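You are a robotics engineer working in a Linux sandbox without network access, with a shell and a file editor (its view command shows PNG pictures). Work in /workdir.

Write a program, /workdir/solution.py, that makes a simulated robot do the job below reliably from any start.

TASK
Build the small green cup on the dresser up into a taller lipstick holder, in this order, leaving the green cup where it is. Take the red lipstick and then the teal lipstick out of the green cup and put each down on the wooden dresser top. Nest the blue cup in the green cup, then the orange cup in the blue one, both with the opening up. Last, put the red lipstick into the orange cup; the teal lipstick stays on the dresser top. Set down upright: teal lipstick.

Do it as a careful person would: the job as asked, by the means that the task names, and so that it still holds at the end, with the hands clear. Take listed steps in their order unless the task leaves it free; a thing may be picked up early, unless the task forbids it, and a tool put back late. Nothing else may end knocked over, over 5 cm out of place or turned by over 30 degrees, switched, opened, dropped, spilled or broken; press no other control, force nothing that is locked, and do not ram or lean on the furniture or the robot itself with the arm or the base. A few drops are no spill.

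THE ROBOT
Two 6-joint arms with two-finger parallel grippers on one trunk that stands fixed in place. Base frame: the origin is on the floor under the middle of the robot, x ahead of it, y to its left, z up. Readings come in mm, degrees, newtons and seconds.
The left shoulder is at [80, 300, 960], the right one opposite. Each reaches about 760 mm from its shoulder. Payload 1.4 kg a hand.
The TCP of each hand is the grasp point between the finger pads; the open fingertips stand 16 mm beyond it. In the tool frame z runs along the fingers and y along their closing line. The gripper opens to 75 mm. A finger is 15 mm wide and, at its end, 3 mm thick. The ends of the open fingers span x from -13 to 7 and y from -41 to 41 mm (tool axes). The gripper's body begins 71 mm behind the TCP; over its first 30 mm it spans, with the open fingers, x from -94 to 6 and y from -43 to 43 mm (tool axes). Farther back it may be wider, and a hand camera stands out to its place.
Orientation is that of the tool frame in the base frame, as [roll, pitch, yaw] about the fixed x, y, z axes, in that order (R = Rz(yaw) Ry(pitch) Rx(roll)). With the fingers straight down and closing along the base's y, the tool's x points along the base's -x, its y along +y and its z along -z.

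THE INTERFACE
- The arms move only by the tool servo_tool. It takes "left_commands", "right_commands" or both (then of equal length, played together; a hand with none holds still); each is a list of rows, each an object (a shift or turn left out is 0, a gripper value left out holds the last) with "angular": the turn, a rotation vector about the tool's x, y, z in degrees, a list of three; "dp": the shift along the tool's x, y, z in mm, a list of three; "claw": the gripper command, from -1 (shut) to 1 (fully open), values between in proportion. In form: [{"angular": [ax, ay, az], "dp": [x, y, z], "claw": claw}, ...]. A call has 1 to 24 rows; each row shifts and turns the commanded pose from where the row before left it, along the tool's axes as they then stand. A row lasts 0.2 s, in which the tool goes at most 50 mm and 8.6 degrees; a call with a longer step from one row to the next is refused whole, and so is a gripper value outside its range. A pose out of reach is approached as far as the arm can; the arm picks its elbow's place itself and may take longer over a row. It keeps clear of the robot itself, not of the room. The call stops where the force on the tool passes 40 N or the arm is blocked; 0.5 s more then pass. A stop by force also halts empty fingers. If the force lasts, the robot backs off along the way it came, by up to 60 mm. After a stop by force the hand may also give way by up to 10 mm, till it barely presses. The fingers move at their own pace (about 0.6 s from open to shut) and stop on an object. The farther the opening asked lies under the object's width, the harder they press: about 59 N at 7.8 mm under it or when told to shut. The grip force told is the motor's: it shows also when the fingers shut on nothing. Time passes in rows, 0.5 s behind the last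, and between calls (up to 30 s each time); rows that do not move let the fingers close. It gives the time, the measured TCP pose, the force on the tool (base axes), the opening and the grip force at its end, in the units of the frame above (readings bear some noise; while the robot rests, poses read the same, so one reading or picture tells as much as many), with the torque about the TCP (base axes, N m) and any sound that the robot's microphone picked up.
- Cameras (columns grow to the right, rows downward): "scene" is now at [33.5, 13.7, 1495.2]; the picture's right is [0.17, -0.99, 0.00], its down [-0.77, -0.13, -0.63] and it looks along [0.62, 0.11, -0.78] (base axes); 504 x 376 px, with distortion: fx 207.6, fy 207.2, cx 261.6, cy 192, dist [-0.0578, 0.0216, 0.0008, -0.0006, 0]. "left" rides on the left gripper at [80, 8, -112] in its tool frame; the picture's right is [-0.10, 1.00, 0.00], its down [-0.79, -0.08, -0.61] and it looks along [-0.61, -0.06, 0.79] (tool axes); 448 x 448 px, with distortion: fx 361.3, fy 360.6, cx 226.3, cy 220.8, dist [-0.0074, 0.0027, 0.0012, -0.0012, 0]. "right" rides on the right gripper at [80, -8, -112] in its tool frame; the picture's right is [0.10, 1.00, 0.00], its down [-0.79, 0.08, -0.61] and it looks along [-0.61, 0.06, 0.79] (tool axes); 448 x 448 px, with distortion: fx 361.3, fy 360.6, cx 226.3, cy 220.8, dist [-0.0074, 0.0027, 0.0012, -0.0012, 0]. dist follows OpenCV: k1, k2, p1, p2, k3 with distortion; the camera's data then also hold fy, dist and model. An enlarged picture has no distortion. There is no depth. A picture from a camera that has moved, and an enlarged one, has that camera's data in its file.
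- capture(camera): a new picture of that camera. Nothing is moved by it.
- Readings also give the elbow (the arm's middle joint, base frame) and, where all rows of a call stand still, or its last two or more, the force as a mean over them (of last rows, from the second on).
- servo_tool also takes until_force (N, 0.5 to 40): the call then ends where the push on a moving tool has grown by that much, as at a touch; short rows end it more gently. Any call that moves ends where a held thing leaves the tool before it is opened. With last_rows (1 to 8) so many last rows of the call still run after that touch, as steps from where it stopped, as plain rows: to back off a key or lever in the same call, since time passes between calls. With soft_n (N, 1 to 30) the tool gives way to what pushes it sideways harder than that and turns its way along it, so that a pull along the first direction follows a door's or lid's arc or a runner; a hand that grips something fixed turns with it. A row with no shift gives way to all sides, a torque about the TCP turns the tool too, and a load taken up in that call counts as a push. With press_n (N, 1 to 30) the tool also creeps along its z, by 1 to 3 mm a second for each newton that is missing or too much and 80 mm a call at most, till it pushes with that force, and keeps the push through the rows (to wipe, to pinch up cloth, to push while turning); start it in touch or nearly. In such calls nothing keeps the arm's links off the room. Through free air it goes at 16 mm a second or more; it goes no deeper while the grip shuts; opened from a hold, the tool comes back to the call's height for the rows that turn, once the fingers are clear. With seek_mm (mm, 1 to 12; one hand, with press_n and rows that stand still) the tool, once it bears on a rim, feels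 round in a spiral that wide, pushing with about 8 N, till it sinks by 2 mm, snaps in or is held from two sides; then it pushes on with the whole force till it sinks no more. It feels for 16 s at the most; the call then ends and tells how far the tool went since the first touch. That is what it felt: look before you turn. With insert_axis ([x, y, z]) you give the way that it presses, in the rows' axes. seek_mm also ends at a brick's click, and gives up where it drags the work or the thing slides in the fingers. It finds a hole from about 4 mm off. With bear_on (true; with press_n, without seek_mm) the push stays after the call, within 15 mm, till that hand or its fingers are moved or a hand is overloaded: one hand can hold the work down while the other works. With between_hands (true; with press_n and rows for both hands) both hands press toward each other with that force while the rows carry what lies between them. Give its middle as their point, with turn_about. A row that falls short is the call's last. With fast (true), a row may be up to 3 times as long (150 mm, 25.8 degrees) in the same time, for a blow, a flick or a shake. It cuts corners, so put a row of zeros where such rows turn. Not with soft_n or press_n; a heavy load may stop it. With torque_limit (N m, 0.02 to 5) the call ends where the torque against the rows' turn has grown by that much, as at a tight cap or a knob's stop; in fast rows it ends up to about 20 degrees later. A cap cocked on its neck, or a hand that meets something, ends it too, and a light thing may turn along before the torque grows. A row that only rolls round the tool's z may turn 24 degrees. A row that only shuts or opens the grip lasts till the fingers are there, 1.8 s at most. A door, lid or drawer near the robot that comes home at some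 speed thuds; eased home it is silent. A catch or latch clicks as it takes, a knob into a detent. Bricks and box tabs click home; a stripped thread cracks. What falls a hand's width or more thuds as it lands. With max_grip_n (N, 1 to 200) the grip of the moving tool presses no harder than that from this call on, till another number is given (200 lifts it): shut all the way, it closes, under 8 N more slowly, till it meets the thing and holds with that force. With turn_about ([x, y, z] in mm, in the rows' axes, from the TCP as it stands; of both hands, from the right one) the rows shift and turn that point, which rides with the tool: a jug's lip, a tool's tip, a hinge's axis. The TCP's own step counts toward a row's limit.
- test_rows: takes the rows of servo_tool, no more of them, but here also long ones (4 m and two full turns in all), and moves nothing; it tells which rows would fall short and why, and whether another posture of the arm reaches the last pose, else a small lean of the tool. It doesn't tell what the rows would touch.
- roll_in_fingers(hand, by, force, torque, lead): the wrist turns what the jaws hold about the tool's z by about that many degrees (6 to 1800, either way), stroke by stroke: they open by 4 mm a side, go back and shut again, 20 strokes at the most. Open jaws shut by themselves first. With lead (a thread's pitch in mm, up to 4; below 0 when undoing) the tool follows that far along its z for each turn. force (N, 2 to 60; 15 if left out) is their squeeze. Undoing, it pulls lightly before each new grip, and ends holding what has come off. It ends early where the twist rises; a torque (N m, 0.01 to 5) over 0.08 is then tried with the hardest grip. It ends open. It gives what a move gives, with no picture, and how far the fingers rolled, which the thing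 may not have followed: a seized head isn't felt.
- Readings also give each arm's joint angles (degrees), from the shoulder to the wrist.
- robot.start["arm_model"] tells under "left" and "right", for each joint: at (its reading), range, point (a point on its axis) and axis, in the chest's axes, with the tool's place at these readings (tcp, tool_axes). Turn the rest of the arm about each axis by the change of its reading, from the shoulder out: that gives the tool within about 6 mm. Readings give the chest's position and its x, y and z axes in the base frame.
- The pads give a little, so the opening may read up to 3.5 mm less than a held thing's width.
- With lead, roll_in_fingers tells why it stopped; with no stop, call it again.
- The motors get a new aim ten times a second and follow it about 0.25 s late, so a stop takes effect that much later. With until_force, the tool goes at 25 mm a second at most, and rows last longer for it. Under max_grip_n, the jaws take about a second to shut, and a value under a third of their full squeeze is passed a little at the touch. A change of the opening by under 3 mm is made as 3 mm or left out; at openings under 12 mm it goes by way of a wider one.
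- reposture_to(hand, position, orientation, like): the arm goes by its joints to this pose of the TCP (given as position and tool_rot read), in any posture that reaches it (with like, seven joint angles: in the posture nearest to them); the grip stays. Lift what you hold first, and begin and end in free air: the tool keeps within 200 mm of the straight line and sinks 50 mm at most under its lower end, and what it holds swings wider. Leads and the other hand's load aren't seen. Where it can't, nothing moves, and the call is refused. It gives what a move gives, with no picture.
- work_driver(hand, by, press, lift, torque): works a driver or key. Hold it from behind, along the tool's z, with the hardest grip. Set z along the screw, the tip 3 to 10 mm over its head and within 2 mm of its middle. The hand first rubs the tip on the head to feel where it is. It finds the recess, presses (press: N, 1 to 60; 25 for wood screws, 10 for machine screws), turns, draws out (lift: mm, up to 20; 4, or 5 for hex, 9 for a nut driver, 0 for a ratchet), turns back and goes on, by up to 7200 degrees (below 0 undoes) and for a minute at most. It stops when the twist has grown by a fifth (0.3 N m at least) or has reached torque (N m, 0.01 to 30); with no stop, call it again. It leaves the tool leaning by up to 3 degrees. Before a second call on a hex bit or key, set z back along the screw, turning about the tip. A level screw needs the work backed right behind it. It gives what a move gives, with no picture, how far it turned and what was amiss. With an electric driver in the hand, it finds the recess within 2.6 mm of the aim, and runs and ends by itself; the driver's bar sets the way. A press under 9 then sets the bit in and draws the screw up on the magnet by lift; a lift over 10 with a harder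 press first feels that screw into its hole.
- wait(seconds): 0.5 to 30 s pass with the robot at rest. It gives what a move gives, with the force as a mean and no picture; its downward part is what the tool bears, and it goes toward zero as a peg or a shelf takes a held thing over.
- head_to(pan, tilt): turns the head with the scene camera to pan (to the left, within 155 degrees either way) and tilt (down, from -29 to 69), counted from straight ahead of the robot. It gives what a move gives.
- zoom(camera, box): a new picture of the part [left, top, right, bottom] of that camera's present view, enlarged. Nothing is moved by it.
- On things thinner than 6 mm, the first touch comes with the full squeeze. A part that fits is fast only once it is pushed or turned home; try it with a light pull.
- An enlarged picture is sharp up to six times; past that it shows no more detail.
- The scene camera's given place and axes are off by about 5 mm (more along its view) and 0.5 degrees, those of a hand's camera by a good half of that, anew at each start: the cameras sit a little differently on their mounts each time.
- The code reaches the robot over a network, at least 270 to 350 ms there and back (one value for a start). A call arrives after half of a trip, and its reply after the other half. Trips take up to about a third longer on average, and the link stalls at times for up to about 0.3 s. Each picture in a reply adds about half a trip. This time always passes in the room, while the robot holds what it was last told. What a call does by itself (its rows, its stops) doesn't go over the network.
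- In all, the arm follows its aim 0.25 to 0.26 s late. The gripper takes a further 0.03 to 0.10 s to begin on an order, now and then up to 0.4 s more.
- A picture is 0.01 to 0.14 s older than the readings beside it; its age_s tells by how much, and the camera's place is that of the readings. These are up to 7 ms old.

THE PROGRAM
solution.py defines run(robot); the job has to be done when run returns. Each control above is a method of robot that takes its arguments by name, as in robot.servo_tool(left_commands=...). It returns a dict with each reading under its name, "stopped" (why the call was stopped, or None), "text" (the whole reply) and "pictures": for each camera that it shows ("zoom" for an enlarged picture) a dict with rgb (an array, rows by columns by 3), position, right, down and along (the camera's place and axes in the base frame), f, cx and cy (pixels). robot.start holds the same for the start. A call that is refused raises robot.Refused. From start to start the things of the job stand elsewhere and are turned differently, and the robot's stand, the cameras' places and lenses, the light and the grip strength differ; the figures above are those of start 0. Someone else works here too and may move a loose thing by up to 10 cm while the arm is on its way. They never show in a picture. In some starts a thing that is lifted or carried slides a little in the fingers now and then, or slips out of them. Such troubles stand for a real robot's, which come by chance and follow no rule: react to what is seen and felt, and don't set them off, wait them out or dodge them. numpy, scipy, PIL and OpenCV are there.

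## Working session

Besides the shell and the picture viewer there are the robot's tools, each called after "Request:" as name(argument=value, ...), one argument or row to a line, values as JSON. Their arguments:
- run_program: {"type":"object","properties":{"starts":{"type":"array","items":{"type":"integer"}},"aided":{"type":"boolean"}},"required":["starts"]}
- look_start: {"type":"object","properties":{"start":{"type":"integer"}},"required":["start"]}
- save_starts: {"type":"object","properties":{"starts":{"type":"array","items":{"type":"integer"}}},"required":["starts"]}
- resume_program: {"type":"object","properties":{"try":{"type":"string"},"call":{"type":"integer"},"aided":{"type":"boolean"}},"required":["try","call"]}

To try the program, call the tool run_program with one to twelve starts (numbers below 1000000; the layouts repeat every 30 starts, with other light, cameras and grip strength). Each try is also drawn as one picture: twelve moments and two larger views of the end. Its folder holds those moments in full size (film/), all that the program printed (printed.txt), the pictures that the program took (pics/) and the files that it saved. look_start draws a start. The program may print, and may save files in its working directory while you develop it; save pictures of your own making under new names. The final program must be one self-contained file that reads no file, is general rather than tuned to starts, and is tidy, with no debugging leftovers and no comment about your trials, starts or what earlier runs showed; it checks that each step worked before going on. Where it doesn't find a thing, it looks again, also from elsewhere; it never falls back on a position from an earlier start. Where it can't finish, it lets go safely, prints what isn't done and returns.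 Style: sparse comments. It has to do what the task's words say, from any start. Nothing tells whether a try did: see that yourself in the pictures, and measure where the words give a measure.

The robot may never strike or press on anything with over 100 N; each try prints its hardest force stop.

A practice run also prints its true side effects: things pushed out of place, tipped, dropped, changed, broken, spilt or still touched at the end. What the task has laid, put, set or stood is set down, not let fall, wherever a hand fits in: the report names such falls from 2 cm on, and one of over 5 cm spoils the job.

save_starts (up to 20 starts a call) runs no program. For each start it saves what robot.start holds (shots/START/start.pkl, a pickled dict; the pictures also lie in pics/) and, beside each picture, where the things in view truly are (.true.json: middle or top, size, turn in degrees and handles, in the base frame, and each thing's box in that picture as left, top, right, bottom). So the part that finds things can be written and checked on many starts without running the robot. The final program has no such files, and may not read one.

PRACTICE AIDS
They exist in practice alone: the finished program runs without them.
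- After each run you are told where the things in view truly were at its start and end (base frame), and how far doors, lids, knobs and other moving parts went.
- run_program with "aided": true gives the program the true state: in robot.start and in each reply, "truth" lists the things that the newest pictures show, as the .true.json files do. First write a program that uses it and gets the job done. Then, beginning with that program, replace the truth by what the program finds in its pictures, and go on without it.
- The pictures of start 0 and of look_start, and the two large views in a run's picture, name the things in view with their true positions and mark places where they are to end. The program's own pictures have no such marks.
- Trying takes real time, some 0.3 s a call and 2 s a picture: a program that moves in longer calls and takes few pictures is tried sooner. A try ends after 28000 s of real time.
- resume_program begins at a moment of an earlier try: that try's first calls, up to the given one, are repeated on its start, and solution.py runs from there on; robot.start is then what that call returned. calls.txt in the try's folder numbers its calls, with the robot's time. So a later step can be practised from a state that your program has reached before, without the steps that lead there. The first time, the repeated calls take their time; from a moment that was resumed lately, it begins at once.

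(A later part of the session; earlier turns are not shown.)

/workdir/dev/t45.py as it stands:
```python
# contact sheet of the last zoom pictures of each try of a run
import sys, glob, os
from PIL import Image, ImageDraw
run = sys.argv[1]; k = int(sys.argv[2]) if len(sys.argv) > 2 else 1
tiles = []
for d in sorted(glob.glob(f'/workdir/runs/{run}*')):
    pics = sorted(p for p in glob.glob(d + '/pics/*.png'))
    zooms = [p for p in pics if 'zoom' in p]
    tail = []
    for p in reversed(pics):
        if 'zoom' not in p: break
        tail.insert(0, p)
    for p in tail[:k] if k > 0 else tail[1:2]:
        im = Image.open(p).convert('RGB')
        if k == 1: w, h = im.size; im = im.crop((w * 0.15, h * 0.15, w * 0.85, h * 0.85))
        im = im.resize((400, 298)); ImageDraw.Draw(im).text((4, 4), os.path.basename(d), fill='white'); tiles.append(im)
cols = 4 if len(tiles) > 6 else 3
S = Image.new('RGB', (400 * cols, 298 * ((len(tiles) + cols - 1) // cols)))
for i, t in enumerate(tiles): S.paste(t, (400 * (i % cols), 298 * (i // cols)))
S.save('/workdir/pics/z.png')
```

Request:
run_program(
  starts=[15001,15004,15007,15009,15010,15013,15015,15017,15018,15019],
)

```text
start 15001: the program ran to its end; ended at 285 s after 172 calls; force stops 0; side effects: none; picture: runs/024_start15001/film.png
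truly, at the start (base frame, mm): dressing counter top [630.0, -100.0, 840.0], turned -90.0 degrees; dosing cup middle [672.0, 114.0, 870.0], turned 109.0 degrees; stacking cup middle [560.0, 77.0, 865.0], turned 3.0 degrees; stacking cup middle [571.0, -65.0, 865.0], turned 159.0 degrees; hairbrush middle [610.0, -348.0, 854.0], turned -10.0 degrees; face cloth middle [630.0, 371.0, 846.0], its own corners [[546.0, 427.0, 843.0], [546.0, 423.0, 849.0], [723.0, 399.0, 849.0], [723.0, 403.0, 843.0]], 53% lying open; lid middle [559.0, 89.0, 897.0], turned 3.0 degrees; lid middle [561.0, 65.0, 897.0], turned 3.0 degrees; dresser left top drawer middle [724.0, 467.0, 723.0], slid to 0.0 (shut 0.0, open 335.0); dresser middle top drawer middle [724.0, -100.0, 723.0], slid to 0.0 (shut 0.0, open 335.0); hair dryer middle [857.0, -238.0, 876.0], turned -90.0 degrees
truly, at the end (base frame, mm): lipstick middle [559.0, 74.0, 939.0], turned 49.0 degrees; dressing counter top [630.0, -100.0, 840.0], turned -90.0 degrees; lipstick middle [639.0, 0.0, 874.0], turned 11.0 degrees; dosing cup middle [560.0, 77.0, 894.0], turned 101.0 degrees; stacking cup middle [560.0, 77.0, 865.0], turned 4.0 degrees; stacking cup middle [559.0, 77.0, 924.0], turned 174.0 degrees; hairbrush middle [610.0, -348.0, 854.0], turned -10.0 degrees; face cloth middle [630.0, 371.0, 846.0], its own corners [[546.0, 427.0, 843.0], [546.0, 423.0, 849.0], [723.0, 399.0, 849.0], [723.0, 403.0, 843.0]], 53% lying open; lid middle [559.0, 74.0, 956.0], turned 49.0 degrees; face cloth middle [630.0, 581.0, 846.0], its own corners [[534.0, 613.0, 843.0], [535.0, 610.0, 849.0], [712.0, 633.0, 849.0], [711.0, 636.0, 843.0]], 53% lying open
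truly, parts that move: dresser left top drawer slides from 0 (shut) to 335 (open) mm: 0 at the start, 0 to 0 on the way, 0 at the end; dresser middle top drawer slides from 0 (shut) to 335 (open) mm: 0 at the start, 0 to 0 on the way, 0 at the end; bottle steriliser lid turns from 0 (shut) to 100 (open) degrees: -0 at the start, -0 to -0 on the way, -0 at the end; hot towel cabinet switch turns from 0 (shut) to 18 (open) degrees: -0 at the start, -0 to -0 on the way, -0 at the end; hair dryer switch turns from 0 (shut) to 18 (open) degrees: -0 at the start, -0 to -0 on the way, -0 at the end; dresser middle second drawer slides from 0 (shut) to 335 (open) mm: 0 at the start, 0 to 0 on the way, 0 at the end; hot towel cabinet door turns from 0 (shut) to 110 (open) degrees: 0 at the start, 0 to 0 on the way, 0 at the end; steriliser button slides from 0 (shut) to 3 (open) mm: -0 at the start, -0 to -0 on the way, -0 at the end

start 15004: the program ran to its end; ended at 273 s after 157 calls; force stops 0; side effects: none; picture: runs/024_start15004/film.png
truly, at the start (base frame, mm): dressing counter top [580.0, -50.0, 840.0], turned -90.0 degrees; dosing cup middle [546.0, 276.0, 870.0], turned 49.0 degrees; stacking cup middle [586.0, 109.0, 865.0], turned 30.0 degrees; stacking cup middle [543.0, -91.0, 865.0], turned -49.0 degrees; hairbrush middle [560.0, -298.0, 854.0], turned -10.0 degrees; face cloth middle [580.0, 421.0, 846.0], its own corners [[496.0, 477.0, 843.0], [496.0, 473.0, 849.0], [673.0, 449.0, 849.0], [673.0, 453.0, 843.0]], 53% lying open; lid middle [580.0, 119.0, 897.0], turned 30.0 degrees; lid middle [592.0, 99.0, 897.0], turned 30.0 degrees; dresser left top drawer middle [674.0, 517.0, 723.0], slid to 0.0 (shut 0.0, open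 335.0); hair dryer middle [807.0, -188.0, 876.0], turned -90.0 degrees; clip-in hair piece middle [572.0, -653.0, 841.0], its own corners [[537.0, -540.0, 841.0], [530.0, -761.0, 841.0], [600.0, -766.0, 842.0], [607.0, -545.0, 841.0]], 100% lying open; bottle steriliser middle [797.0, 341.0, 945.0], turned -102.0 degrees; dresser middle top drawer middle [674.0, -50.0, 723.0], slid to 0.0 (shut 0.0, open 335.0); bottle steriliser lid middle [798.0, 340.0, 1058.0], turned to -0.0 degrees (shut 0.0, open 100.0); straightener arm middle [787.0, -500.0, 889.0], turned to -0.0 degrees (shut 0.0, open 8.0); heat-proof mat middle [785.0, -500.0, 842.0], turned -90.0 degrees
truly, at the end (base frame, mm): dressing counter top [580.0, -50.0, 840.0], turned -90.0 degrees; lipstick middle [645.0, 27.0, 874.0], turned 17.0 degrees; dosing cup middle [582.0, 108.0, 894.0], turned 35.0 degrees; stacking cup middle [582.0, 108.0, 865.0], turned 31.0 degrees; stacking cup middle [581.0, 108.0, 925.0], turned -34.0 degrees; hairbrush middle [560.0, -298.0, 854.0], turned -10.0 degrees; face cloth middle [580.0, 421.0, 846.0], its own corners [[496.0, 477.0, 843.0], [496.0, 473.0, 849.0], [673.0, 449.0, 849.0], [673.0, 453.0, 843.0]], 53% lying open; lid middle [579.0, 107.0, 957.0], turned 53.0 degrees; face cloth middle [580.0, 631.0, 846.0], its own corners [[484.0, 663.0, 843.0], [485.0, 660.0, 849.0], [662.0, 683.0, 849.0], [661.0, 686.0, 843.0]], 53% lying open; clip-in hair piece middle [572.0, -653.0, 841.0], its own corners [[537.0, -540.0, 841.0], [530.0, -761.0, 841.0], [600.0, -766.0, 842.0], [607.0, -545.0, 841.0]], 100% lying open
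truly, parts that move: dresser left top drawer slides from 0 (shut) to 335 (open) mm: 0 at the start, 0 to 0 on the way, 0 at the end; dresser middle top drawer slides from 0 (shut) to 335 (open) mm: 0 at the start, 0 to 0 on the way, 0 at the end; bottle steriliser lid turns from 0 (shut) to 100 (open) degrees: -0 at the start, -0 to -0 on the way, -0 at the end; straightener arm turns from 0 (shut) to 8 (open) degrees: -0 at the start, -0 to -0 on the way, -0 at the end; steriliser button slides from 0 (shut) to 3 (open) mm: -0 at the start, -0 to -0 on the way, -0 at the end; hot towel cabinet switch turns from 0 (shut) to 18 (open) degrees: -0 at the start, -0 to -0 on the way, -0 at the end; bottle warmer button slides from 0 (shut) to 3 (open) mm: -0 at the start, -0 to -0 on the way, -0 at the end; hair dryer switch turns from 0 (shut) to 18 (open) degrees: -0 at the start, -0 to -0 on the way, -0 at the end

start 15007: the program ran to its end; ended at 273 s after 156 calls; force stops 0; side effects: none; picture: runs/024_start15007/film.png
truly, at the start (base frame, mm): dosing cup middle [559.0, 75.0, 870.0], turned -9.0 degrees; stacking cup middle [517.0, -8.0, 865.0], turned 99.0 degrees; stacking cup middle [523.0, -141.0, 865.0], turned -155.0 degrees; face cloth middle [530.0, 321.0, 846.0], its own corners [[446.0, 377.0, 843.0], [446.0, 373.0, 849.0], [623.0, 349.0, 849.0], [623.0, 353.0, 843.0]], 53% lying open; hairbrush middle [510.0, -398.0, 854.0], turned -10.0 degrees; face cloth middle [530.0, 531.0, 846.0], its own corners [[434.0, 563.0, 843.0], [435.0, 560.0, 849.0], [612.0, 583.0, 849.0], [611.0, 586.0, 843.0]], 53% lying open; dresser left top drawer middle [624.0, 417.0, 723.0], slid to 0.0 (shut 0.0, open 335.0); lid middle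 [506.0, -10.0, 897.0], turned 99.0 degrees; dresser middle top drawer middle [624.0, -150.0, 723.0], slid to 0.0 (shut 0.0, open 335.0); hair dryer middle [757.0, -288.0, 876.0], turned -90.0 degrees; lid middle [528.0, -6.0, 897.0], turned 99.0 degrees; hot towel cabinet door middle [639.0, 528.0, 981.0], turned to 0.0 degrees (shut 0.0, open 110.0); bottle steriliser middle [747.0, 241.0, 945.0], turned -102.0 degrees; bottle steriliser lid middle [748.0, 240.0, 1058.0], turned to -0.0 degrees (shut 0.0, open 100.0); dresser left second drawer middle [622.0, 417.0, 577.0], slid to 0.0 (shut 0.0, open 335.0); dresser middle second drawer middle [622.0, -150.0, 577.0], slid to 0.0 (shut 0.0, open 335.0)
truly, at the end (base frame, mm): lipstick middle [508.0, -15.0, 946.0], turned 115.0 degrees; dressing counter top [530.0, -150.0, 840.0], turned -90.0 degrees; lipstick middle [638.0, 72.0, 874.0], turned 107.0 degrees; dosing cup middle [511.0, -12.0, 894.0], turned -15.0 degrees; stacking cup middle [512.0, -12.0, 865.0], turned 101.0 degrees; stacking cup middle [509.0, -13.0, 931.0], turned -146.0 degrees; hairbrush middle [510.0, -398.0, 854.0], turned -10.0 degrees; face cloth middle [530.0, 321.0, 846.0], its own corners [[446.0, 377.0, 843.0], [446.0, 373.0, 849.0], [623.0, 349.0, 849.0], [623.0, 353.0, 843.0]], 53% lying open; face cloth middle [530.0, 531.0, 846.0], its own corners [[434.0, 563.0, 843.0], [435.0, 560.0, 849.0], [612.0, 583.0, 849.0], [611.0, 586.0, 843.0]], 53% lying open; hot towel cabinet switch middle [646.0, 420.0, 867.0], turned to -0.0 degrees (shut 0.0, open 18.0); hot towel cabinet door middle [639.0, 528.0, 981.0], turned to 0.0 degrees (shut 0.0, open 110.0); lid middle [508.0, -14.0, 963.0], turned 115.0 degrees; dresser left top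 drawer middle [624.0, 417.0, 723.0], slid to 0.0 (shut 0.0, open 335.0); hair dryer middle [757.0, -288.0, 876.0], turned -90.0 degrees; dresser middle top drawer middle [624.0, -150.0, 723.0], slid to 0.0 (shut 0.0, open 335.0); lid middle [638.0, 72.0, 891.0], turned 107.0 degrees
truly, parts that move: dresser left top drawer slides from 0 (shut) to 335 (open) mm: 0 at the start, 0 to 0 on the way, 0 at the end; dresser middle top drawer slides from 0 (shut) to 335 (open) mm: 0 at the start, 0 to 0 on the way, 0 at the end; hot towel cabinet door turns from 0 (shut) to 110 (open) degrees: 0 at the start, 0 to 0 on the way, 0 at the end; bottle steriliser lid turns from 0 (shut) to 100 (open) degrees: -0 at the start, -0 to -0 on the way, -0 at the end; dresser left second drawer slides from 0 (shut) to 335 (open) mm: 0 at the start, 0 to 0 on the way, 0 at the end; dresser middle second drawer slides from 0 (shut) to 335 (open) mm: 0 at the start, 0 to 0 on the way, 0 at the end; hot towel cabinet switch turns from 0 (shut) to 18 (open) degrees: -0 at the start, -0 to -0 on the way, -0 at the end; steriliser button slides from 0 (shut) to 3 (open) mm: -0 at the start, -0 to -0 on the way, -0 at the end

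start 15009: the program ran to its end; ended at 303 s after 170 calls; force stops 0; side effects: none; picture: runs/024_start15009/film.png
truly, at the start (base frame, mm): dressing counter top [630.0, -150.0, 840.0], turned -90.0 degrees; dosing cup middle [604.0, 215.0, 870.0], turned -118.0 degrees; stacking cup middle [647.0, 5.0, 865.0], turned 167.0 degrees; stacking cup middle [554.0, -212.0, 865.0], turned 174.0 degrees; hairbrush middle [610.0, -398.0, 854.0], turned -10.0 degrees; face cloth middle [630.0, 321.0, 846.0], its own corners [[546.0, 377.0, 843.0], [546.0, 373.0, 849.0], [723.0, 349.0, 849.0], [723.0, 353.0, 843.0]], 53% lying open; face cloth middle [630.0, 531.0, 846.0], its own corners [[534.0, 563.0, 843.0], [535.0, 560.0, 849.0], [712.0, 583.0, 849.0], [711.0, 586.0, 843.0]], 53% lying open; lid middle [649.0, 16.0, 897.0], turned 167.0 degrees; dresser left top drawer middle [724.0, 417.0, 723.0], slid to 0.0 (shut 0.0, open 335.0); lid middle [644.0, -6.0, 897.0], turned 167.0 degrees; dresser middle top drawer middle [724.0, -150.0, 723.0], slid to 0.0 (shut 0.0, open 335.0); hair dryer middle [857.0, -288.0, 876.0], turned -90.0 degrees; hot towel cabinet door middle [739.0, 528.0, 981.0], turned to 0.0 degrees (shut 0.0, open 110.0)
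truly, at the end (base frame, mm): lipstick middle [636.0, 14.0, 938.0], turned 137.0 degrees; dressing counter top [630.0, -150.0, 840.0], turned -90.0 degrees; lipstick middle [700.0, 93.0, 874.0], turned 175.0 degrees; dosing cup middle [642.0, 10.0, 893.0], turned -157.0 degrees; stacking cup middle [643.0, 9.0, 865.0], turned 167.0 degrees; stacking cup middle [640.0, 11.0, 923.0], turned -158.0 degrees; hairbrush middle [610.0, -398.0, 854.0], turned -10.0 degrees; face cloth middle [630.0, 321.0, 846.0], its own corners [[546.0, 377.0, 843.0], [546.0, 373.0, 849.0], [723.0, 349.0, 849.0], [723.0, 353.0, 843.0]], 53% lying open; face cloth middle [630.0, 531.0, 846.0], its own corners [[534.0, 563.0, 843.0], [535.0, 560.0, 849.0], [712.0, 583.0, 849.0], [711.0, 586.0, 843.0]], 53% lying open
truly, parts that move: dresser left top drawer slides from 0 (shut) to 335 (open) mm: 0 at the start, 0 to 0 on the way, 0 at the end; dresser middle top drawer slides from 0 (shut) to 335 (open) mm: 0 at the start, 0 to 0 on the way, 0 at the end; hot towel cabinet door turns from 0 (shut) to 110 (open) degrees: 0 at the start, 0 to 0 on the way, 0 at the end; bottle steriliser lid turns from 0 (shut) to 100 (open) degrees: -0 at the start, -0 to -0 on the way, -0 at the end; dresser middle second drawer slides from 0 (shut) to 335 (open) mm: 0 at the start, 0 to 0 on the way, 0 at the end; bottle warmer button slides from 0 (shut) to 3 (open) mm: -0 at the start, -0 to -0 on the way, -0 at the end; steriliser button slides from 0 (shut) to 3 (open) mm: -0 at the start, -0 to -0 on the way, -0 at the end; hot towel cabinet switch turns from 0 (shut) to 18 (open) degrees: -0 at the start, -0 to -0 on the way, -0 at the end

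start 15010: the program ran to its end; ended at 290 s after 167 calls; force stops 0; side effects: none; picture: runs/024_start15010/film.png
truly, at the start (base frame, mm): dressing counter top [580.0, -100.0, 840.0], turned -90.0 degrees; dosing cup middle [548.0, 231.0, 870.0], turned -174.0 degrees; stacking cup middle [537.0, 130.0, 865.0], turned -45.0 degrees; stacking cup middle [527.0, -129.0, 865.0], turned 11.0 degrees; hairbrush middle [560.0, -348.0, 854.0], turned -10.0 degrees; face cloth middle [580.0, 371.0, 846.0], its own corners [[496.0, 427.0, 843.0], [496.0, 423.0, 849.0], [673.0, 399.0, 849.0], [673.0, 403.0, 843.0]], 53% lying open; lid middle [545.0, 138.0, 897.0], turned -45.0 degrees; lid middle [529.0, 122.0, 897.0], turned -45.0 degrees; face cloth middle [580.0, 581.0, 846.0], its own corners [[484.0, 613.0, 843.0], [485.0, 610.0, 849.0], [662.0, 633.0, 849.0], [661.0, 636.0, 843.0]], 53% lying open; dresser left top drawer middle [674.0, 467.0, 723.0], slid to 0.0 (shut 0.0, open 335.0); hair dryer middle [807.0, -238.0, 876.0], turned -90.0 degrees; dresser middle top drawer middle [674.0, -100.0, 723.0], slid to 0.0 (shut 0.0, open 335.0); bottle steriliser middle [797.0, 291.0, 945.0], turned -102.0 degrees; hot towel cabinet door middle [689.0, 578.0, 981.0], turned to 0.0 degrees (shut 0.0, open 110.0); bottle steriliser lid middle [798.0, 290.0, 1058.0], turned to -0.0 degrees (shut 0.0, open 100.0); dresser left second drawer middle [672.0, 467.0, 577.0], slid to 0.0 (shut 0.0, open 335.0)
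truly, at the end (base frame, mm): dressing counter top [580.0, -100.0, 840.0], turned -90.0 degrees; lipstick middle [617.0, 49.0, 874.0], turned -58.0 degrees; dosing cup middle [534.0, 129.0, 894.0], turned 171.0 degrees; stacking cup middle [535.0, 129.0, 865.0], turned -44.0 degrees; stacking cup middle [534.0, 130.0, 925.0], turned 29.0 degrees; hairbrush middle [560.0, -348.0, 854.0], turned -10.0 degrees; face cloth middle [580.0, 371.0, 846.0], its own corners [[496.0, 427.0, 843.0], [496.0, 423.0, 849.0], [673.0, 399.0, 849.0], [673.0, 403.0, 843.0]], 53% lying open; lid middle [528.0, 134.0, 957.0], turned -89.0 degrees; face cloth middle [580.0, 581.0, 846.0], its own corners [[484.0, 613.0, 843.0], [485.0, 610.0, 849.0], [662.0, 633.0, 849.0], [661.0, 636.0, 843.0]], 53% lying open; hot towel cabinet switch middle [696.0, 470.0, 867.0], turned to -0.0 degrees (shut 0.0, open 18.0); lid middle [617.0, 49.0, 891.0], turned -58.0 degrees
truly, parts that move: dresser left top drawer slides from 0 (shut) to 335 (open) mm: 0 at the start, 0 to 0 on the way, 0 at the end; dresser middle top drawer slides from 0 (shut) to 335 (open) mm: 0 at the start, 0 to 0 on the way, 0 at the end; hot towel cabinet door turns from 0 (shut) to 110 (open) degrees: 0 at the start, 0 to 0 on the way, 0 at the end; bottle steriliser lid turns from 0 (shut) to 100 (open) degrees: -0 at the start, -0 to -0 on the way, -0 at the end; dresser left second drawer slides from 0 (shut) to 335 (open) mm: 0 at the start, 0 to 0 on the way, 0 at the end; hot towel cabinet switch turns from 0 (shut) to 18 (open) degrees: -0 at the start, -0 to -0 on the way, -0 at the end; steriliser button slides from 0 (shut) to 3 (open) mm: -0 at the start, -0 to -0 on the way, -0 at the end; bottle warmer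 button slides from 0 (shut) to 3 (open) mm: -0 at the start, -0 to -0 on the way, -0 at the end
Looking again: something may have been moved.

start 15013: the program ran to its end; ended at 289 s after 155 calls; force stops 0; side effects: none; picture: runs/024_start15013/film.png
truly, at the start (base frame, mm): dressing counter top [630.0, -100.0, 840.0], turned -90.0 degrees; dosing cup middle [679.0, 233.0, 870.0], turned -97.0 degrees; stacking cup middle [688.0, -8.0, 865.0], turned 19.0 degrees; stacking cup middle [596.0, -197.0, 865.0], turned 5.0 degrees; hairbrush middle [610.0, -348.0, 854.0], turned -10.0 degrees; face cloth middle [630.0, 371.0, 846.0], its own corners [[546.0, 427.0, 843.0], [546.0, 423.0, 849.0], [723.0, 399.0, 849.0], [723.0, 403.0, 843.0]], 53% lying open; face cloth middle [630.0, 581.0, 846.0], its own corners [[534.0, 613.0, 843.0], [535.0, 610.0, 849.0], [712.0, 633.0, 849.0], [711.0, 636.0, 843.0]], 53% lying open; dresser left top drawer middle [724.0, 467.0, 723.0], slid to 0.0 (shut 0.0, open 335.0); lid middle [692.0, -19.0, 897.0], turned 19.0 degrees; lid middle [684.0, 3.0, 897.0], turned 19.0 degrees; dresser middle top drawer middle [724.0, -100.0, 723.0], slid to 0.0 (shut 0.0, open 335.0); hair dryer middle [857.0, -238.0, 876.0], turned -90.0 degrees; bottle steriliser middle [847.0, 291.0, 945.0], turned -102.0 degrees
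truly, at the end (base frame, mm): dressing counter top [630.0, -100.0, 840.0], turned -90.0 degrees; lipstick middle [733.0, -110.0, 874.0], turned 4.0 degrees; dosing cup middle [688.0, -9.0, 894.0], turned -134.0 degrees; stacking cup middle [688.0, -9.0, 865.0], turned 20.0 degrees; stacking cup middle [688.0, -8.0, 930.0], turned 20.0 degrees; hairbrush middle [610.0, -348.0, 854.0], turned -10.0 degrees; face cloth middle [630.0, 371.0, 846.0], its own corners [[546.0, 427.0, 843.0], [546.0, 423.0, 849.0], [723.0, 399.0, 849.0], [723.0, 403.0, 843.0]], 53% lying open; face cloth middle [630.0, 581.0, 846.0], its own corners [[534.0, 613.0, 843.0], [535.0, 610.0, 849.0], [712.0, 633.0, 849.0], [711.0, 636.0, 843.0]], 53% lying open
truly, parts that move: dresser left top drawer slides from 0 (shut) to 335 (open) mm: 0 at the start, 0 to 0 on the way, 0 at the end; dresser middle top drawer slides from 0 (shut) to 335 (open) mm: 0 at the start, 0 to 0 on the way, 0 at the end; bottle steriliser lid turns from 0 (shut) to 100 (open) degrees: -0 at the start, -0 to -0 on the way, -0 at the end; dresser middle second drawer slides from 0 (shut) to 335 (open) mm: 0 at the start, 0 to 0 on the way, 0 at the end; bottle warmer button slides from 0 (shut) to 3 (open) mm: -0 at the start, -0 to -0 on the way, -0 at the end; hair dryer switch turns from 0 (shut) to 18 (open) degrees: -0 at the start, -0 to -0 on the way, -0 at the end; hot towel cabinet switch turns from 0 (shut) to 18 (open) degrees: -0 at the start, -0 to -0 on the way, -0 at the end; steriliser button slides from 0 (shut) to 3 (open) mm: -0 at the start, -0 to -0 on the way, -0 at the end

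start 15015: the program ran to its end; ended at 277 s after 156 calls; force stops 0; side effects: none; picture: runs/024_start15015/film.png
truly, at the start (base frame, mm): dressing counter top [580.0, -50.0, 840.0], turned -90.0 degrees; dosing cup middle [528.0, 319.0, 870.0], turned -71.0 degrees; stacking cup middle [625.0, 51.0, 865.0], turned 142.0 degrees; stacking cup middle [636.0, -123.0, 865.0], turned 61.0 degrees; hairbrush middle [560.0, -298.0, 854.0], turned -10.0 degrees; face cloth middle [580.0, 421.0, 846.0], its own corners [[496.0, 477.0, 843.0], [496.0, 473.0, 849.0], [673.0, 449.0, 849.0], [673.0, 453.0, 843.0]], 53% lying open; lid middle [632.0, 60.0, 897.0], turned 142.0 degrees; lid middle [618.0, 42.0, 897.0], turned 142.0 degrees; dresser left top drawer middle [674.0, 517.0, 723.0], slid to 0.0 (shut 0.0, open 335.0); hair dryer middle [807.0, -188.0, 876.0], turned -90.0 degrees; clip-in hair piece middle [572.0, -653.0, 841.0], its own corners [[537.0, -540.0, 841.0], [530.0, -761.0, 841.0], [600.0, -766.0, 842.0], [607.0, -545.0, 841.0]], 100% lying open; bottle steriliser middle [797.0, 341.0, 945.0], turned -102.0 degrees; dresser middle top drawer middle [674.0, -50.0, 723.0], slid to 0.0 (shut 0.0, open 335.0); straightener arm middle [787.0, -500.0, 889.0], turned to -0.0 degrees (shut 0.0, open 8.0); heat-proof mat middle [785.0, -500.0, 842.0], turned -90.0 degrees; bottle steriliser lid middle [798.0, 340.0, 1058.0], turned to -0.0 degrees (shut 0.0, open 100.0)
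truly, at the end (base frame, mm): dressing counter top [580.0, -50.0, 840.0], turned -90.0 degrees; lipstick middle [672.0, 143.0, 874.0], turned 148.0 degrees; dosing cup middle [621.0, 47.0, 894.0], turned -103.0 degrees; stacking cup middle [621.0, 48.0, 865.0], turned 139.0 degrees; stacking cup middle [620.0, 46.0, 930.0], turned 68.0 degrees; hairbrush middle [560.0, -298.0, 854.0], turned -10.0 degrees; face cloth middle [580.0, 421.0, 846.0], its own corners [[496.0, 477.0, 843.0], [496.0, 473.0, 849.0], [673.0, 449.0, 849.0], [673.0, 453.0, 843.0]], 53% lying open; face cloth middle [580.0, 631.0, 846.0], its own corners [[484.0, 663.0, 843.0], [485.0, 660.0, 849.0], [662.0, 683.0, 849.0], [661.0, 686.0, 843.0]], 53% lying open; lid middle [672.0, 143.0, 891.0], turned 148.0 degrees; clip-in hair piece middle [572.0, -653.0, 841.0], its own corners [[537.0, -540.0, 841.0], [530.0, -761.0, 841.0], [600.0, -766.0, 842.0], [607.0, -545.0, 841.0]], 100% lying open; lid middle [619.0, 46.0, 962.0], turned 149.0 degrees; hot towel cabinet switch middle [696.0, 520.0, 867.0], turned to -0.0 degrees (shut 0.0, open 18.0)
truly, parts that move: dresser left top drawer slides from 0 (shut) to 335 (open) mm: 0 at the start, 0 to 0 on the way, 0 at the end; dresser middle top drawer slides from 0 (shut) to 335 (open) mm: 0 at the start, 0 to 0 on the way, 0 at the end; straightener arm turns from 0 (shut) to 8 (open) degrees: -0 at the start, -0 to -0 on the way, -0 at the end; bottle steriliser lid turns from 0 (shut) to 100 (open) degrees: -0 at the start, -0 to -0 on the way, -0 at the end; hot towel cabinet switch turns from 0 (shut) to 18 (open) degrees: -0 at the start, -0 to -0 on the way, -0 at the end; steriliser button slides from 0 (shut) to 3 (open) mm: -0 at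 the start, -0 to -0 on the way, -0 at the end; hair dryer switch turns from 0 (shut) to 18 (open) degrees: -0 at the start, -0 to -0 on the way, -0 at the end; dresser middle second drawer slides from 0 (shut) to 335 (open) mm: 0 at the start, 0 to 0 on the way, 0 at the end

start 15017: the program ran to its end; ended at 267 s after 141 calls; force stops 0; side effects: none; picture: runs/024_start15017/film.png
truly, at the start (base frame, mm): dressing counter top [580.0, -100.0, 840.0], turned -90.0 degrees; dosing cup middle [595.0, 163.0, 870.0], turned -40.0 degrees; stacking cup middle [643.0, 20.0, 865.0], turned 88.0 degrees; stacking cup middle [596.0, -114.0, 865.0], turned -69.0 degrees; hairbrush middle [560.0, -348.0, 854.0], turned -10.0 degrees; face cloth middle [580.0, 371.0, 846.0], its own corners [[496.0, 427.0, 843.0], [496.0, 423.0, 849.0], [673.0, 399.0, 849.0], [673.0, 403.0, 843.0]], 53% lying open; face cloth middle [580.0, 581.0, 846.0], its own corners [[484.0, 613.0, 843.0], [485.0, 610.0, 849.0], [662.0, 633.0, 849.0], [661.0, 636.0, 843.0]], 53% lying open; hot towel cabinet switch middle [696.0, 470.0, 867.0], turned to -0.0 degrees (shut 0.0, open 18.0); dresser left top drawer middle [674.0, 467.0, 723.0], slid to 0.0 (shut 0.0, open 335.0); lid middle [631.0, 20.0, 897.0], turned 88.0 degrees; hair dryer middle [807.0, -238.0, 876.0], turned -90.0 degrees; dresser middle top drawer middle [674.0, -100.0, 723.0], slid to 0.0 (shut 0.0, open 335.0); lid middle [655.0, 20.0, 897.0], turned 88.0 degrees; bottle steriliser middle [797.0, 291.0, 945.0], turned -102.0 degrees; hot towel cabinet door middle [689.0, 578.0, 981.0], turned to 0.0 degrees (shut 0.0, open 110.0); bottle steriliser lid middle [798.0, 290.0, 1058.0], turned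 to -0.0 degrees (shut 0.0, open 100.0)
truly, at the end (base frame, mm): dressing counter top [580.0, -100.0, 840.0], turned -90.0 degrees; lipstick middle [699.0, -64.0, 874.0], turned 57.0 degrees; dosing cup middle [638.0, 21.0, 894.0], turned -56.0 degrees; stacking cup middle [639.0, 21.0, 865.0], turned 87.0 degrees; stacking cup middle [637.0, 22.0, 925.0], turned -59.0 degrees; hairbrush middle [560.0, -348.0, 854.0], turned -10.0 degrees; face cloth middle [580.0, 371.0, 846.0], its own corners [[496.0, 427.0, 843.0], [496.0, 423.0, 849.0], [673.0, 399.0, 849.0], [673.0, 403.0, 843.0]], 53% lying open; face cloth middle [580.0, 581.0, 846.0], its own corners [[484.0, 613.0, 843.0], [485.0, 610.0, 849.0], [662.0, 633.0, 849.0], [661.0, 636.0, 843.0]], 53% lying open; hot towel cabinet door middle [689.0, 578.0, 981.0], turned to 0.0 degrees (shut 0.0, open 110.0); dresser left top drawer middle [674.0, 467.0, 723.0], slid to 0.0 (shut 0.0, open 335.0)
truly, parts that move: hot towel cabinet switch turns from 0 (shut) to 18 (open) degrees: -0 at the start, -0 to -0 on the way, -0 at the end; dresser left top drawer slides from 0 (shut) to 335 (open) mm: 0 at the start, 0 to 0 on the way, 0 at the end; dresser middle top drawer slides from 0 (shut) to 335 (open) mm: 0 at the start, 0 to 0 on the way, 0 at the end; hot towel cabinet door turns from 0 (shut) to 110 (open) degrees: 0 at the start, 0 to 0 on the way, 0 at the end; bottle steriliser lid turns from 0 (shut) to 100 (open) degrees: -0 at the start, -0 to -0 on the way, -0 at the end; steriliser button slides from 0 (shut) to 3 (open) mm: -0 at the start, -0 to -0 on the way, -0 at the end; bottle warmer button slides from 0 (shut) to 3 (open) mm: -0 at the start, -0 to -0 on the way, -0 at the end; dresser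 middle second drawer slides from 0 (shut) to 335 (open) mm: 0 at the start, 0 to 0 on the way, 0 at the end

start 15018: the program ran to its end; ended at 384 s after 216 calls; force stops 0; side effects: none; picture: runs/024_start15018/film.png
truly, at the start (base frame, mm): dressing counter top [580.0, -100.0, 840.0], turned -90.0 degrees; dosing cup middle [604.0, 262.0, 870.0], turned -159.0 degrees; stacking cup middle [618.0, 15.0, 865.0], turned -34.0 degrees; stacking cup middle [622.0, -87.0, 865.0], turned 39.0 degrees; hairbrush middle [560.0, -348.0, 854.0], turned -10.0 degrees; face cloth middle [580.0, 371.0, 846.0], its own corners [[496.0, 427.0, 843.0], [496.0, 423.0, 849.0], [673.0, 399.0, 849.0], [673.0, 403.0, 843.0]], 53% lying open; lid middle [624.0, 25.0, 897.0], turned -34.0 degrees; dresser left top drawer middle [674.0, 467.0, 723.0], slid to 0.0 (shut 0.0, open 335.0); lid middle [612.0, 5.0, 897.0], turned -34.0 degrees; hair dryer middle [807.0, -238.0, 876.0], turned -90.0 degrees; dresser middle top drawer middle [674.0, -100.0, 723.0], slid to 0.0 (shut 0.0, open 335.0); bottle steriliser middle [797.0, 291.0, 945.0], turned -102.0 degrees; hot towel cabinet door middle [689.0, 578.0, 981.0], turned to 0.0 degrees (shut 0.0, open 110.0); bottle steriliser lid middle [798.0, 290.0, 1058.0], turned to -0.0 degrees (shut 0.0, open 100.0); dresser left second drawer middle [672.0, 467.0, 577.0], slid to 0.0 (shut 0.0, open 335.0)
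truly, at the end (base frame, mm): lipstick middle [616.0, 10.0, 940.0], turned -1.0 degrees; dressing counter top [580.0, -100.0, 840.0], turned -90.0 degrees; lipstick middle [684.0, 109.0, 874.0], turned -33.0 degrees; dosing cup middle [616.0, 12.0, 894.0], turned 151.0 degrees; stacking cup middle [616.0, 12.0, 865.0], turned -35.0 degrees; stacking cup middle [615.0, 12.0, 925.0], turned 41.0 degrees; hairbrush middle [560.0, -348.0, 854.0], turned -10.0 degrees; face cloth middle [580.0, 371.0, 846.0], its own corners [[496.0, 427.0, 843.0], [496.0, 423.0, 849.0], [673.0, 399.0, 849.0], [673.0, 403.0, 843.0]], 53% lying open; face cloth middle [580.0, 581.0, 846.0], its own corners [[484.0, 613.0, 843.0], [485.0, 610.0, 849.0], [662.0, 633.0, 849.0], [661.0, 636.0, 843.0]], 53% lying open; lid middle [684.0, 109.0, 891.0], turned -33.0 degrees; hot towel cabinet door middle [689.0, 578.0, 981.0], turned to 0.0 degrees (shut 0.0, open 110.0)
truly, parts that move: dresser left top drawer slides from 0 (shut) to 335 (open) mm: 0 at the start, 0 to 0 on the way, 0 at the end; dresser middle top drawer slides from 0 (shut) to 335 (open) mm: 0 at the start, 0 to 0 on the way, 0 at the end; hot towel cabinet door turns from 0 (shut) to 110 (open) degrees: 0 at the start, 0 to 0 on the way, 0 at the end; bottle steriliser lid turns from 0 (shut) to 100 (open) degrees: -0 at the start, -0 to -0 on the way, -0 at the end; dresser left second drawer slides from 0 (shut) to 335 (open) mm: 0 at the start, 0 to 0 on the way, 0 at the end; steriliser button slides from 0 (shut) to 3 (open) mm: -0 at the start, -0 to -0 on the way, -0 at the end; hot towel cabinet switch turns from 0 (shut) to 18 (open) degrees: -0 at the start, -0 to -0 on the way, -0 at the end; bottle warmer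 button slides from 0 (shut) to 3 (open) mm: -0 at the start, -0 to -0 on the way, -0 at the end
Looking again: the right arm was stopped (stopped in row 6 (right hand): the held thing left the tool; the commanded pose is now the measured one).
Looking again: something may have been moved.

start 15019: the program ran to its end; ended at 275 s after 154 calls; force stops 0; side effects: none; picture: runs/024_start15019/film.png
truly, at the start (base frame, mm): dosing cup middle [532.0, 253.0, 870.0], turned -2.0 degrees; stacking cup middle [530.0, -94.0, 865.0], turned 132.0 degrees; stacking cup middle [634.0, -147.0, 865.0], turned -26.0 degrees; hairbrush middle [560.0, -348.0, 854.0], turned -10.0 degrees; face cloth middle [580.0, 371.0, 846.0], its own corners [[496.0, 427.0, 843.0], [496.0, 423.0, 849.0], [673.0, 399.0, 849.0], [673.0, 403.0, 843.0]], 53% lying open; lid middle [521.0, -102.0, 897.0], turned 132.0 degrees; lid middle [539.0, -86.0, 897.0], turned 132.0 degrees; face cloth middle [580.0, 581.0, 846.0], its own corners [[484.0, 613.0, 843.0], [485.0, 610.0, 849.0], [662.0, 633.0, 849.0], [661.0, 636.0, 843.0]], 53% lying open; dresser left top drawer middle [674.0, 467.0, 723.0], slid to 0.0 (shut 0.0, open 335.0); hair dryer middle [807.0, -238.0, 876.0], turned -90.0 degrees; dresser middle top drawer middle [674.0, -100.0, 723.0], slid to 0.0 (shut 0.0, open 335.0); bottle steriliser middle [797.0, 291.0, 945.0], turned -102.0 degrees; hot towel cabinet door middle [689.0, 578.0, 981.0], turned to 0.0 degrees (shut 0.0, open 110.0); bottle steriliser lid middle [798.0, 290.0, 1058.0], turned to -0.0 degrees (shut 0.0, open 100.0); dresser left second drawer middle [672.0, 467.0, 577.0], slid to 0.0 (shut 0.0, open 335.0)
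truly, at the end (base frame, mm): lipstick middle [529.0, -98.0, 939.0], turned 125.0 degrees; dressing counter top [580.0, -100.0, 840.0], turned -90.0 degrees; lipstick middle [664.0, -42.0, 874.0], turned 140.0 degrees; dosing cup middle [529.0, -98.0, 894.0], turned -40.0 degrees; stacking cup middle [529.0, -98.0, 865.0], turned 132.0 degrees; stacking cup middle [529.0, -98.0, 924.0], turned -6.0 degrees; hairbrush middle [560.0, -348.0, 854.0], turned -10.0 degrees; face cloth middle [580.0, 371.0, 846.0], its own corners [[496.0, 427.0, 843.0], [496.0, 423.0, 849.0], [673.0, 399.0, 849.0], [673.0, 403.0, 843.0]], 53% lying open; lid middle [529.0, -98.0, 956.0], turned 125.0 degrees; face cloth middle [580.0, 581.0, 846.0], its own corners [[484.0, 613.0, 843.0], [485.0, 610.0, 849.0], [662.0, 633.0, 849.0], [661.0, 636.0, 843.0]], 53% lying open
truly, parts that move: dresser left top drawer slides from 0 (shut) to 335 (open) mm: 0 at the start, 0 to 0 on the way, 0 at the end; dresser middle top drawer slides from 0 (shut) to 335 (open) mm: 0 at the start, 0 to 0 on the way, 0 at the end; hot towel cabinet door turns from 0 (shut) to 110 (open) degrees: 0 at the start, 0 to 0 on the way, 0 at the end; bottle steriliser lid turns from 0 (shut) to 100 (open) degrees: -0 at the start, -0 to -0 on the way, -0 at the end; dresser left second drawer slides from 0 (shut) to 335 (open) mm: 0 at the start, 0 to 0 on the way, 0 at the end; steriliser button slides from 0 (shut) to 3 (open) mm: -0 at the start, -0 to -0 on the way, -0 at the end; hot towel cabinet switch turns from 0 (shut) to 18 (open) degrees: -0 at the start, -0 to -0 on the way, -0 at the end; hair dryer switch turns from 0 (shut) to 18 (open) degrees: -0 at the start, -0 to -0 on the way, -0 at the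 end
```

```bash
cd /workdir && cmp solution.py dev/sol_024_final.py && echo same && python3 dev/t45.py 024 0; ls runs/024_start15018/ runs/024_start15018/film; cat runs/024_start15018/printed.txt; cat runs/024_start15010/printed.txt
```

```text
same
runs/024_start15018/:
calls.txt
film
film.png
pics
printed.txt
solution.py

runs/024_start15018/film:
00_0s.png
01_28s.png
02_47s.png
03_74s.png
04_97s.png
05_129s.png
06_152s.png
07_198s.png
08_239s.png
09_278s.png
10_312s.png
11_384s.png
Looking again: the right arm was stopped (stopped in row 6 (right hand): the held thing left the tool; the commanded pose is now the measured one).
Looking again: something may have been moved.
Looking again: something may have been moved.
```

View /workdir/pics/z.png

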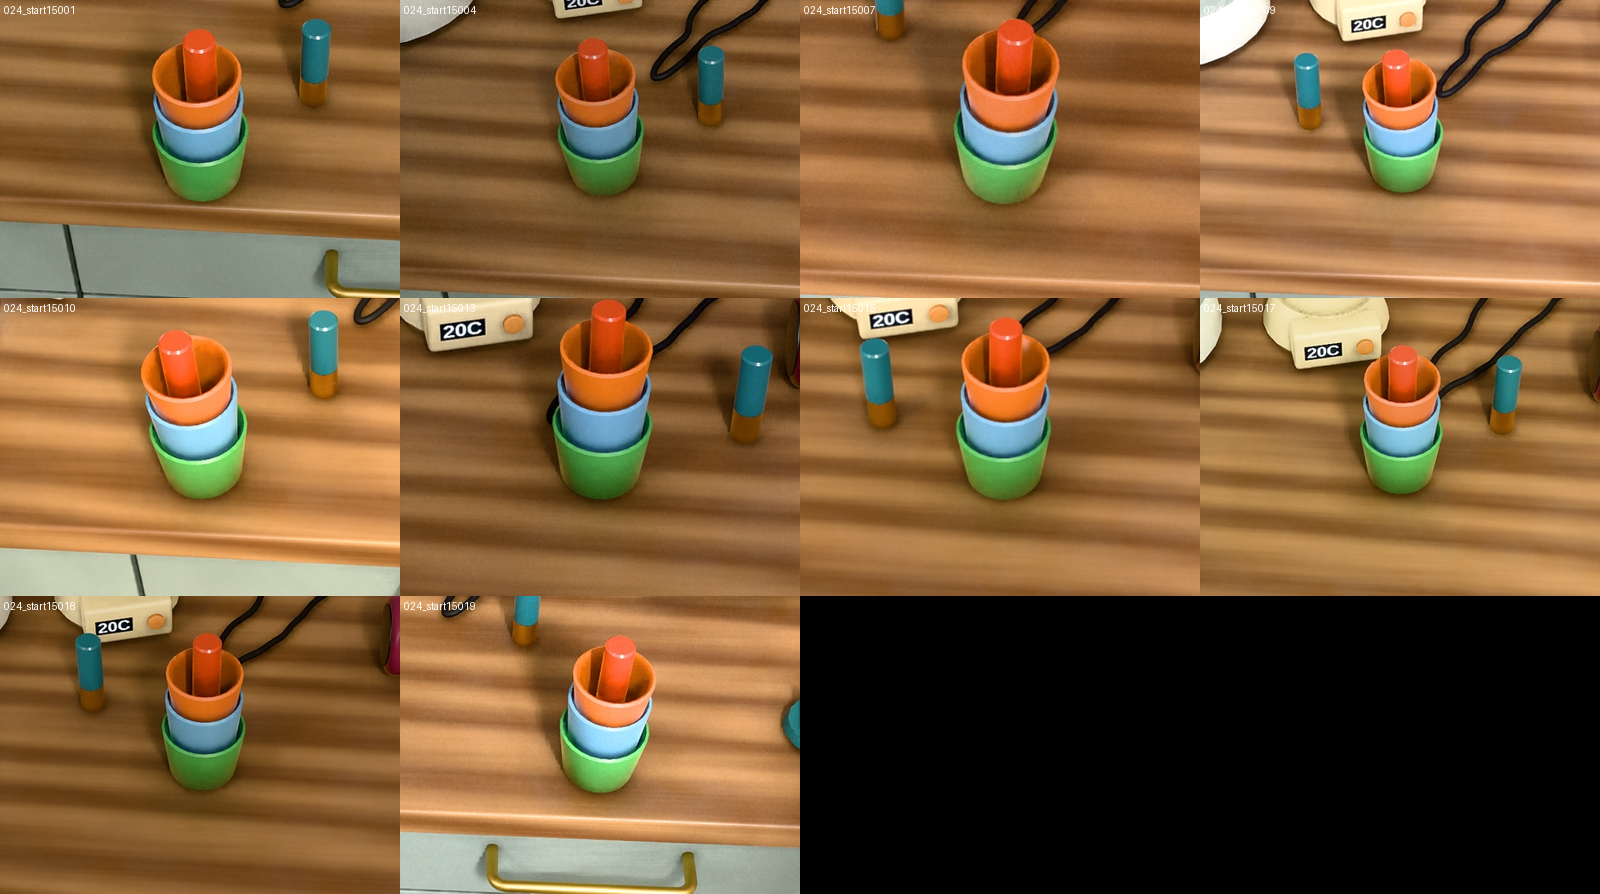

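View /workdir/runs/024_start15018/film.png

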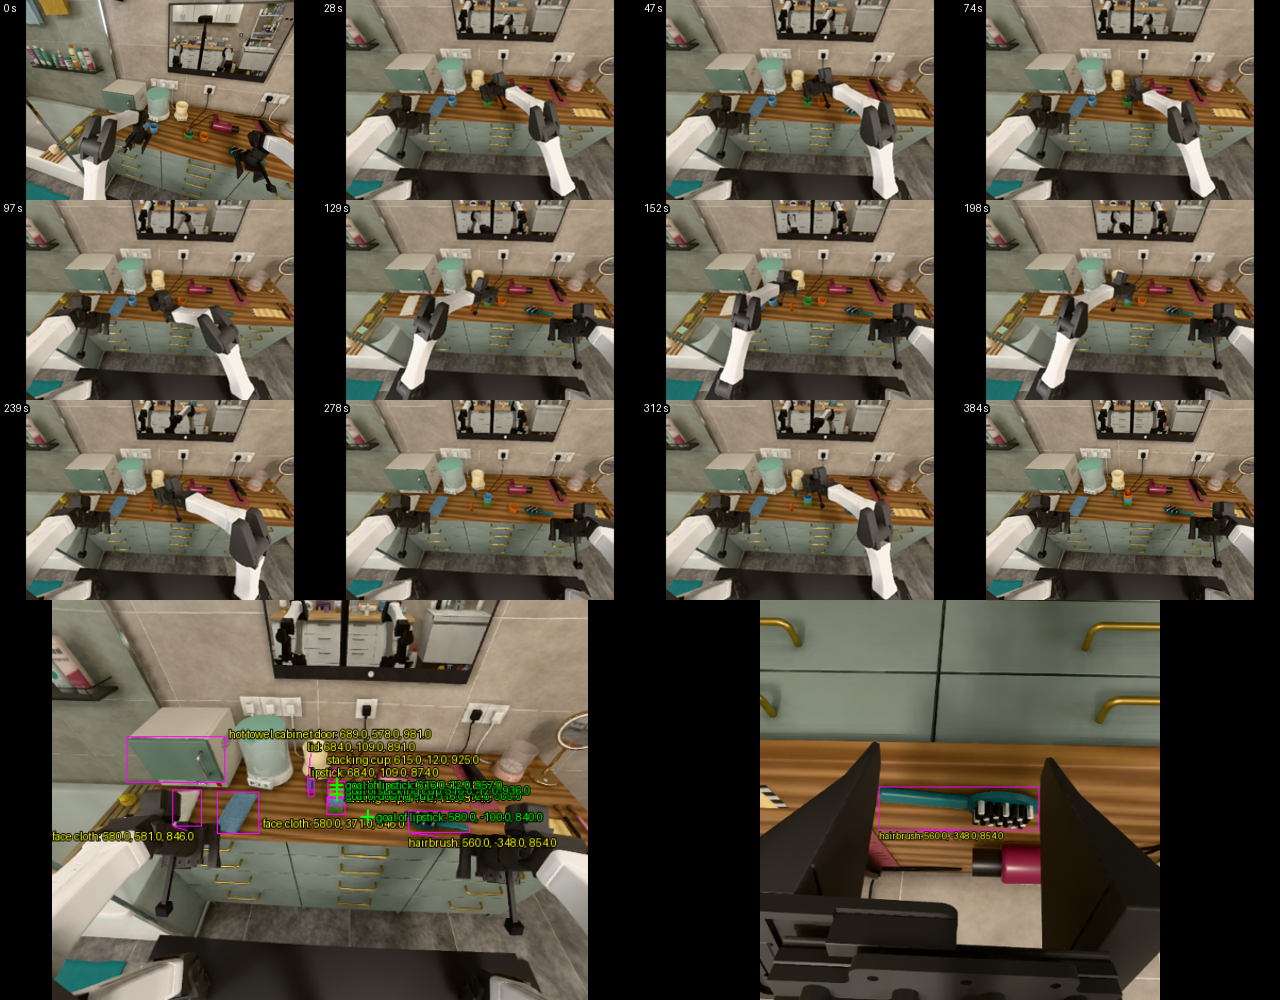

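```bash
cd /workdir && cut -c1-170 runs/024_start15018/calls.txt | awk 'NR<=230' | grep -n -i -E "stop|left the|held" | head; echo; head -c 1500 runs/024_start15018/calls.txt; ls runs/024_start15018/pics | grep png | tr '\n' ' '
```

```text
1 4.1 s servo_tool
2 8.2 s servo_tool
3 9.7 s head_to
4 11.0 s wait
5 11.3 s capture
6 11.9 s zoom
7 12.5 s zoom
8 13.3 s zoom
9 21.5 s servo_tool
10 22.0 s capture
11 24.7 s servo_tool
12 25.1 s capture
13 27.9 s servo_tool
14 29.0 s servo_tool
15 30.1 s servo_tool
16 30.4 s capture
17 31.9 s servo_tool
18 32.9 s servo_tool
19 33.3 s capture
20 37.6 s servo_tool
21 40.2 s servo_tool
22 41.6 s wait
23 43.5 s wait
24 45.1 s servo_tool
25 47.4 s servo_tool
26 52.1 s servo_tool
27 52.5 s zoom
28 53.0 s zoom
29 53.8 s zoom
30 61.8 s servo_tool
31 62.1 s capture
32 64.8 s servo_tool
33 65.2 s capture
34 68.0 s servo_tool
35 68.4 s capture
36 69.9 s servo_tool
37 70.2 s capture
38 74.4 s servo_tool
39 77.5 s servo_tool
40 78.6 s servo_tool
41 78.9 s capture
42 85.1 s servo_tool
43 86.8 s servo_tool
44 87.1 s capture
45 89.5 s servo_tool
46 89.8 s capture
47 91.2 s servo_tool
48 92.3 s servo_tool
49 93.4 s servo_tool
50 94.4 s servo_tool
51 95.6 s servo_tool
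52 96.6 s servo_tool
53 98.2 s servo_tool
54 101.5 s servo_tool
55 106.4 s servo_tool
56 106.8 s zoom
57 107.3 s zoom
58 108.2 s zoom
59 116.4 s servo_tool
60 116.8 s capture
61 119.6 s servo_tool
62 120.1 s capture
63 122.9 s servo_tool
64 124.1 s servo_tool
65 125.2 s servo_tool
66 126.2 s servo_tool
67 126.7 s capture
68 128.1 s servo_tool
69 129.1 s servo_tool
70 129.5 s capture
71 133.9 s servo_tool
72 136.4 s servo_tool
73 137.5 s servo_tool
74 137.9 s capture
75 143.6 s servo_tool
76 143.9 s capture
77 146.2 s servo_tool
000_left.png 000_right.png 000_scene.png 006_scene.png 007_zoom.png 008_zoom.png 009_zoom.png 012_right.png 014_right.png 019_right.png 023_right.png 033_zoom.png 035_zoom.png 036_zoom.png 039_right.png 041_right.png 044_right.png 046_right.png 051_right.png 055_right.png 057_right.png 070_zoom.png 071_zoom.png 072_zoom.png 075_left.png 077_left.png 083_left.png 086_left.png 092_left.png 094_left.png 097_left.png 109_zoom.png 110_zoom.png 111_zoom.png 113_left.png 116_left.png 118_left.png 121_left.png 124_left.png 127_left.png 129_left.png 136_zoom.png 137_zoom.png 140_right.png 142_right.png 144_right.png 147_right.png 150_right.png 153_zoom.png 154_zoom.png 155_zoom.png 156_zoom.png 157_zoom.png 161_scene.png 162_zoom.png 163_zoom.png 164_zoom.png 167_scene.png 168_zoom.png 169_zoom.png 171_right.png 173_right.png 187_scene.png 188_zoom.png 189_zoom.png 190_zoom.png 192_right.png 194_right.png 198_right.png 200_right.png 203_right.png 205_right.png 211_right.png 213_right.png 221_zoom.png 222_zoom.png 224_right.png 226_right.png 229_right.png 234_right.png 236_right.png 239_right.png 241_right.png 249_zoom.png 250_zoom.png 
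```

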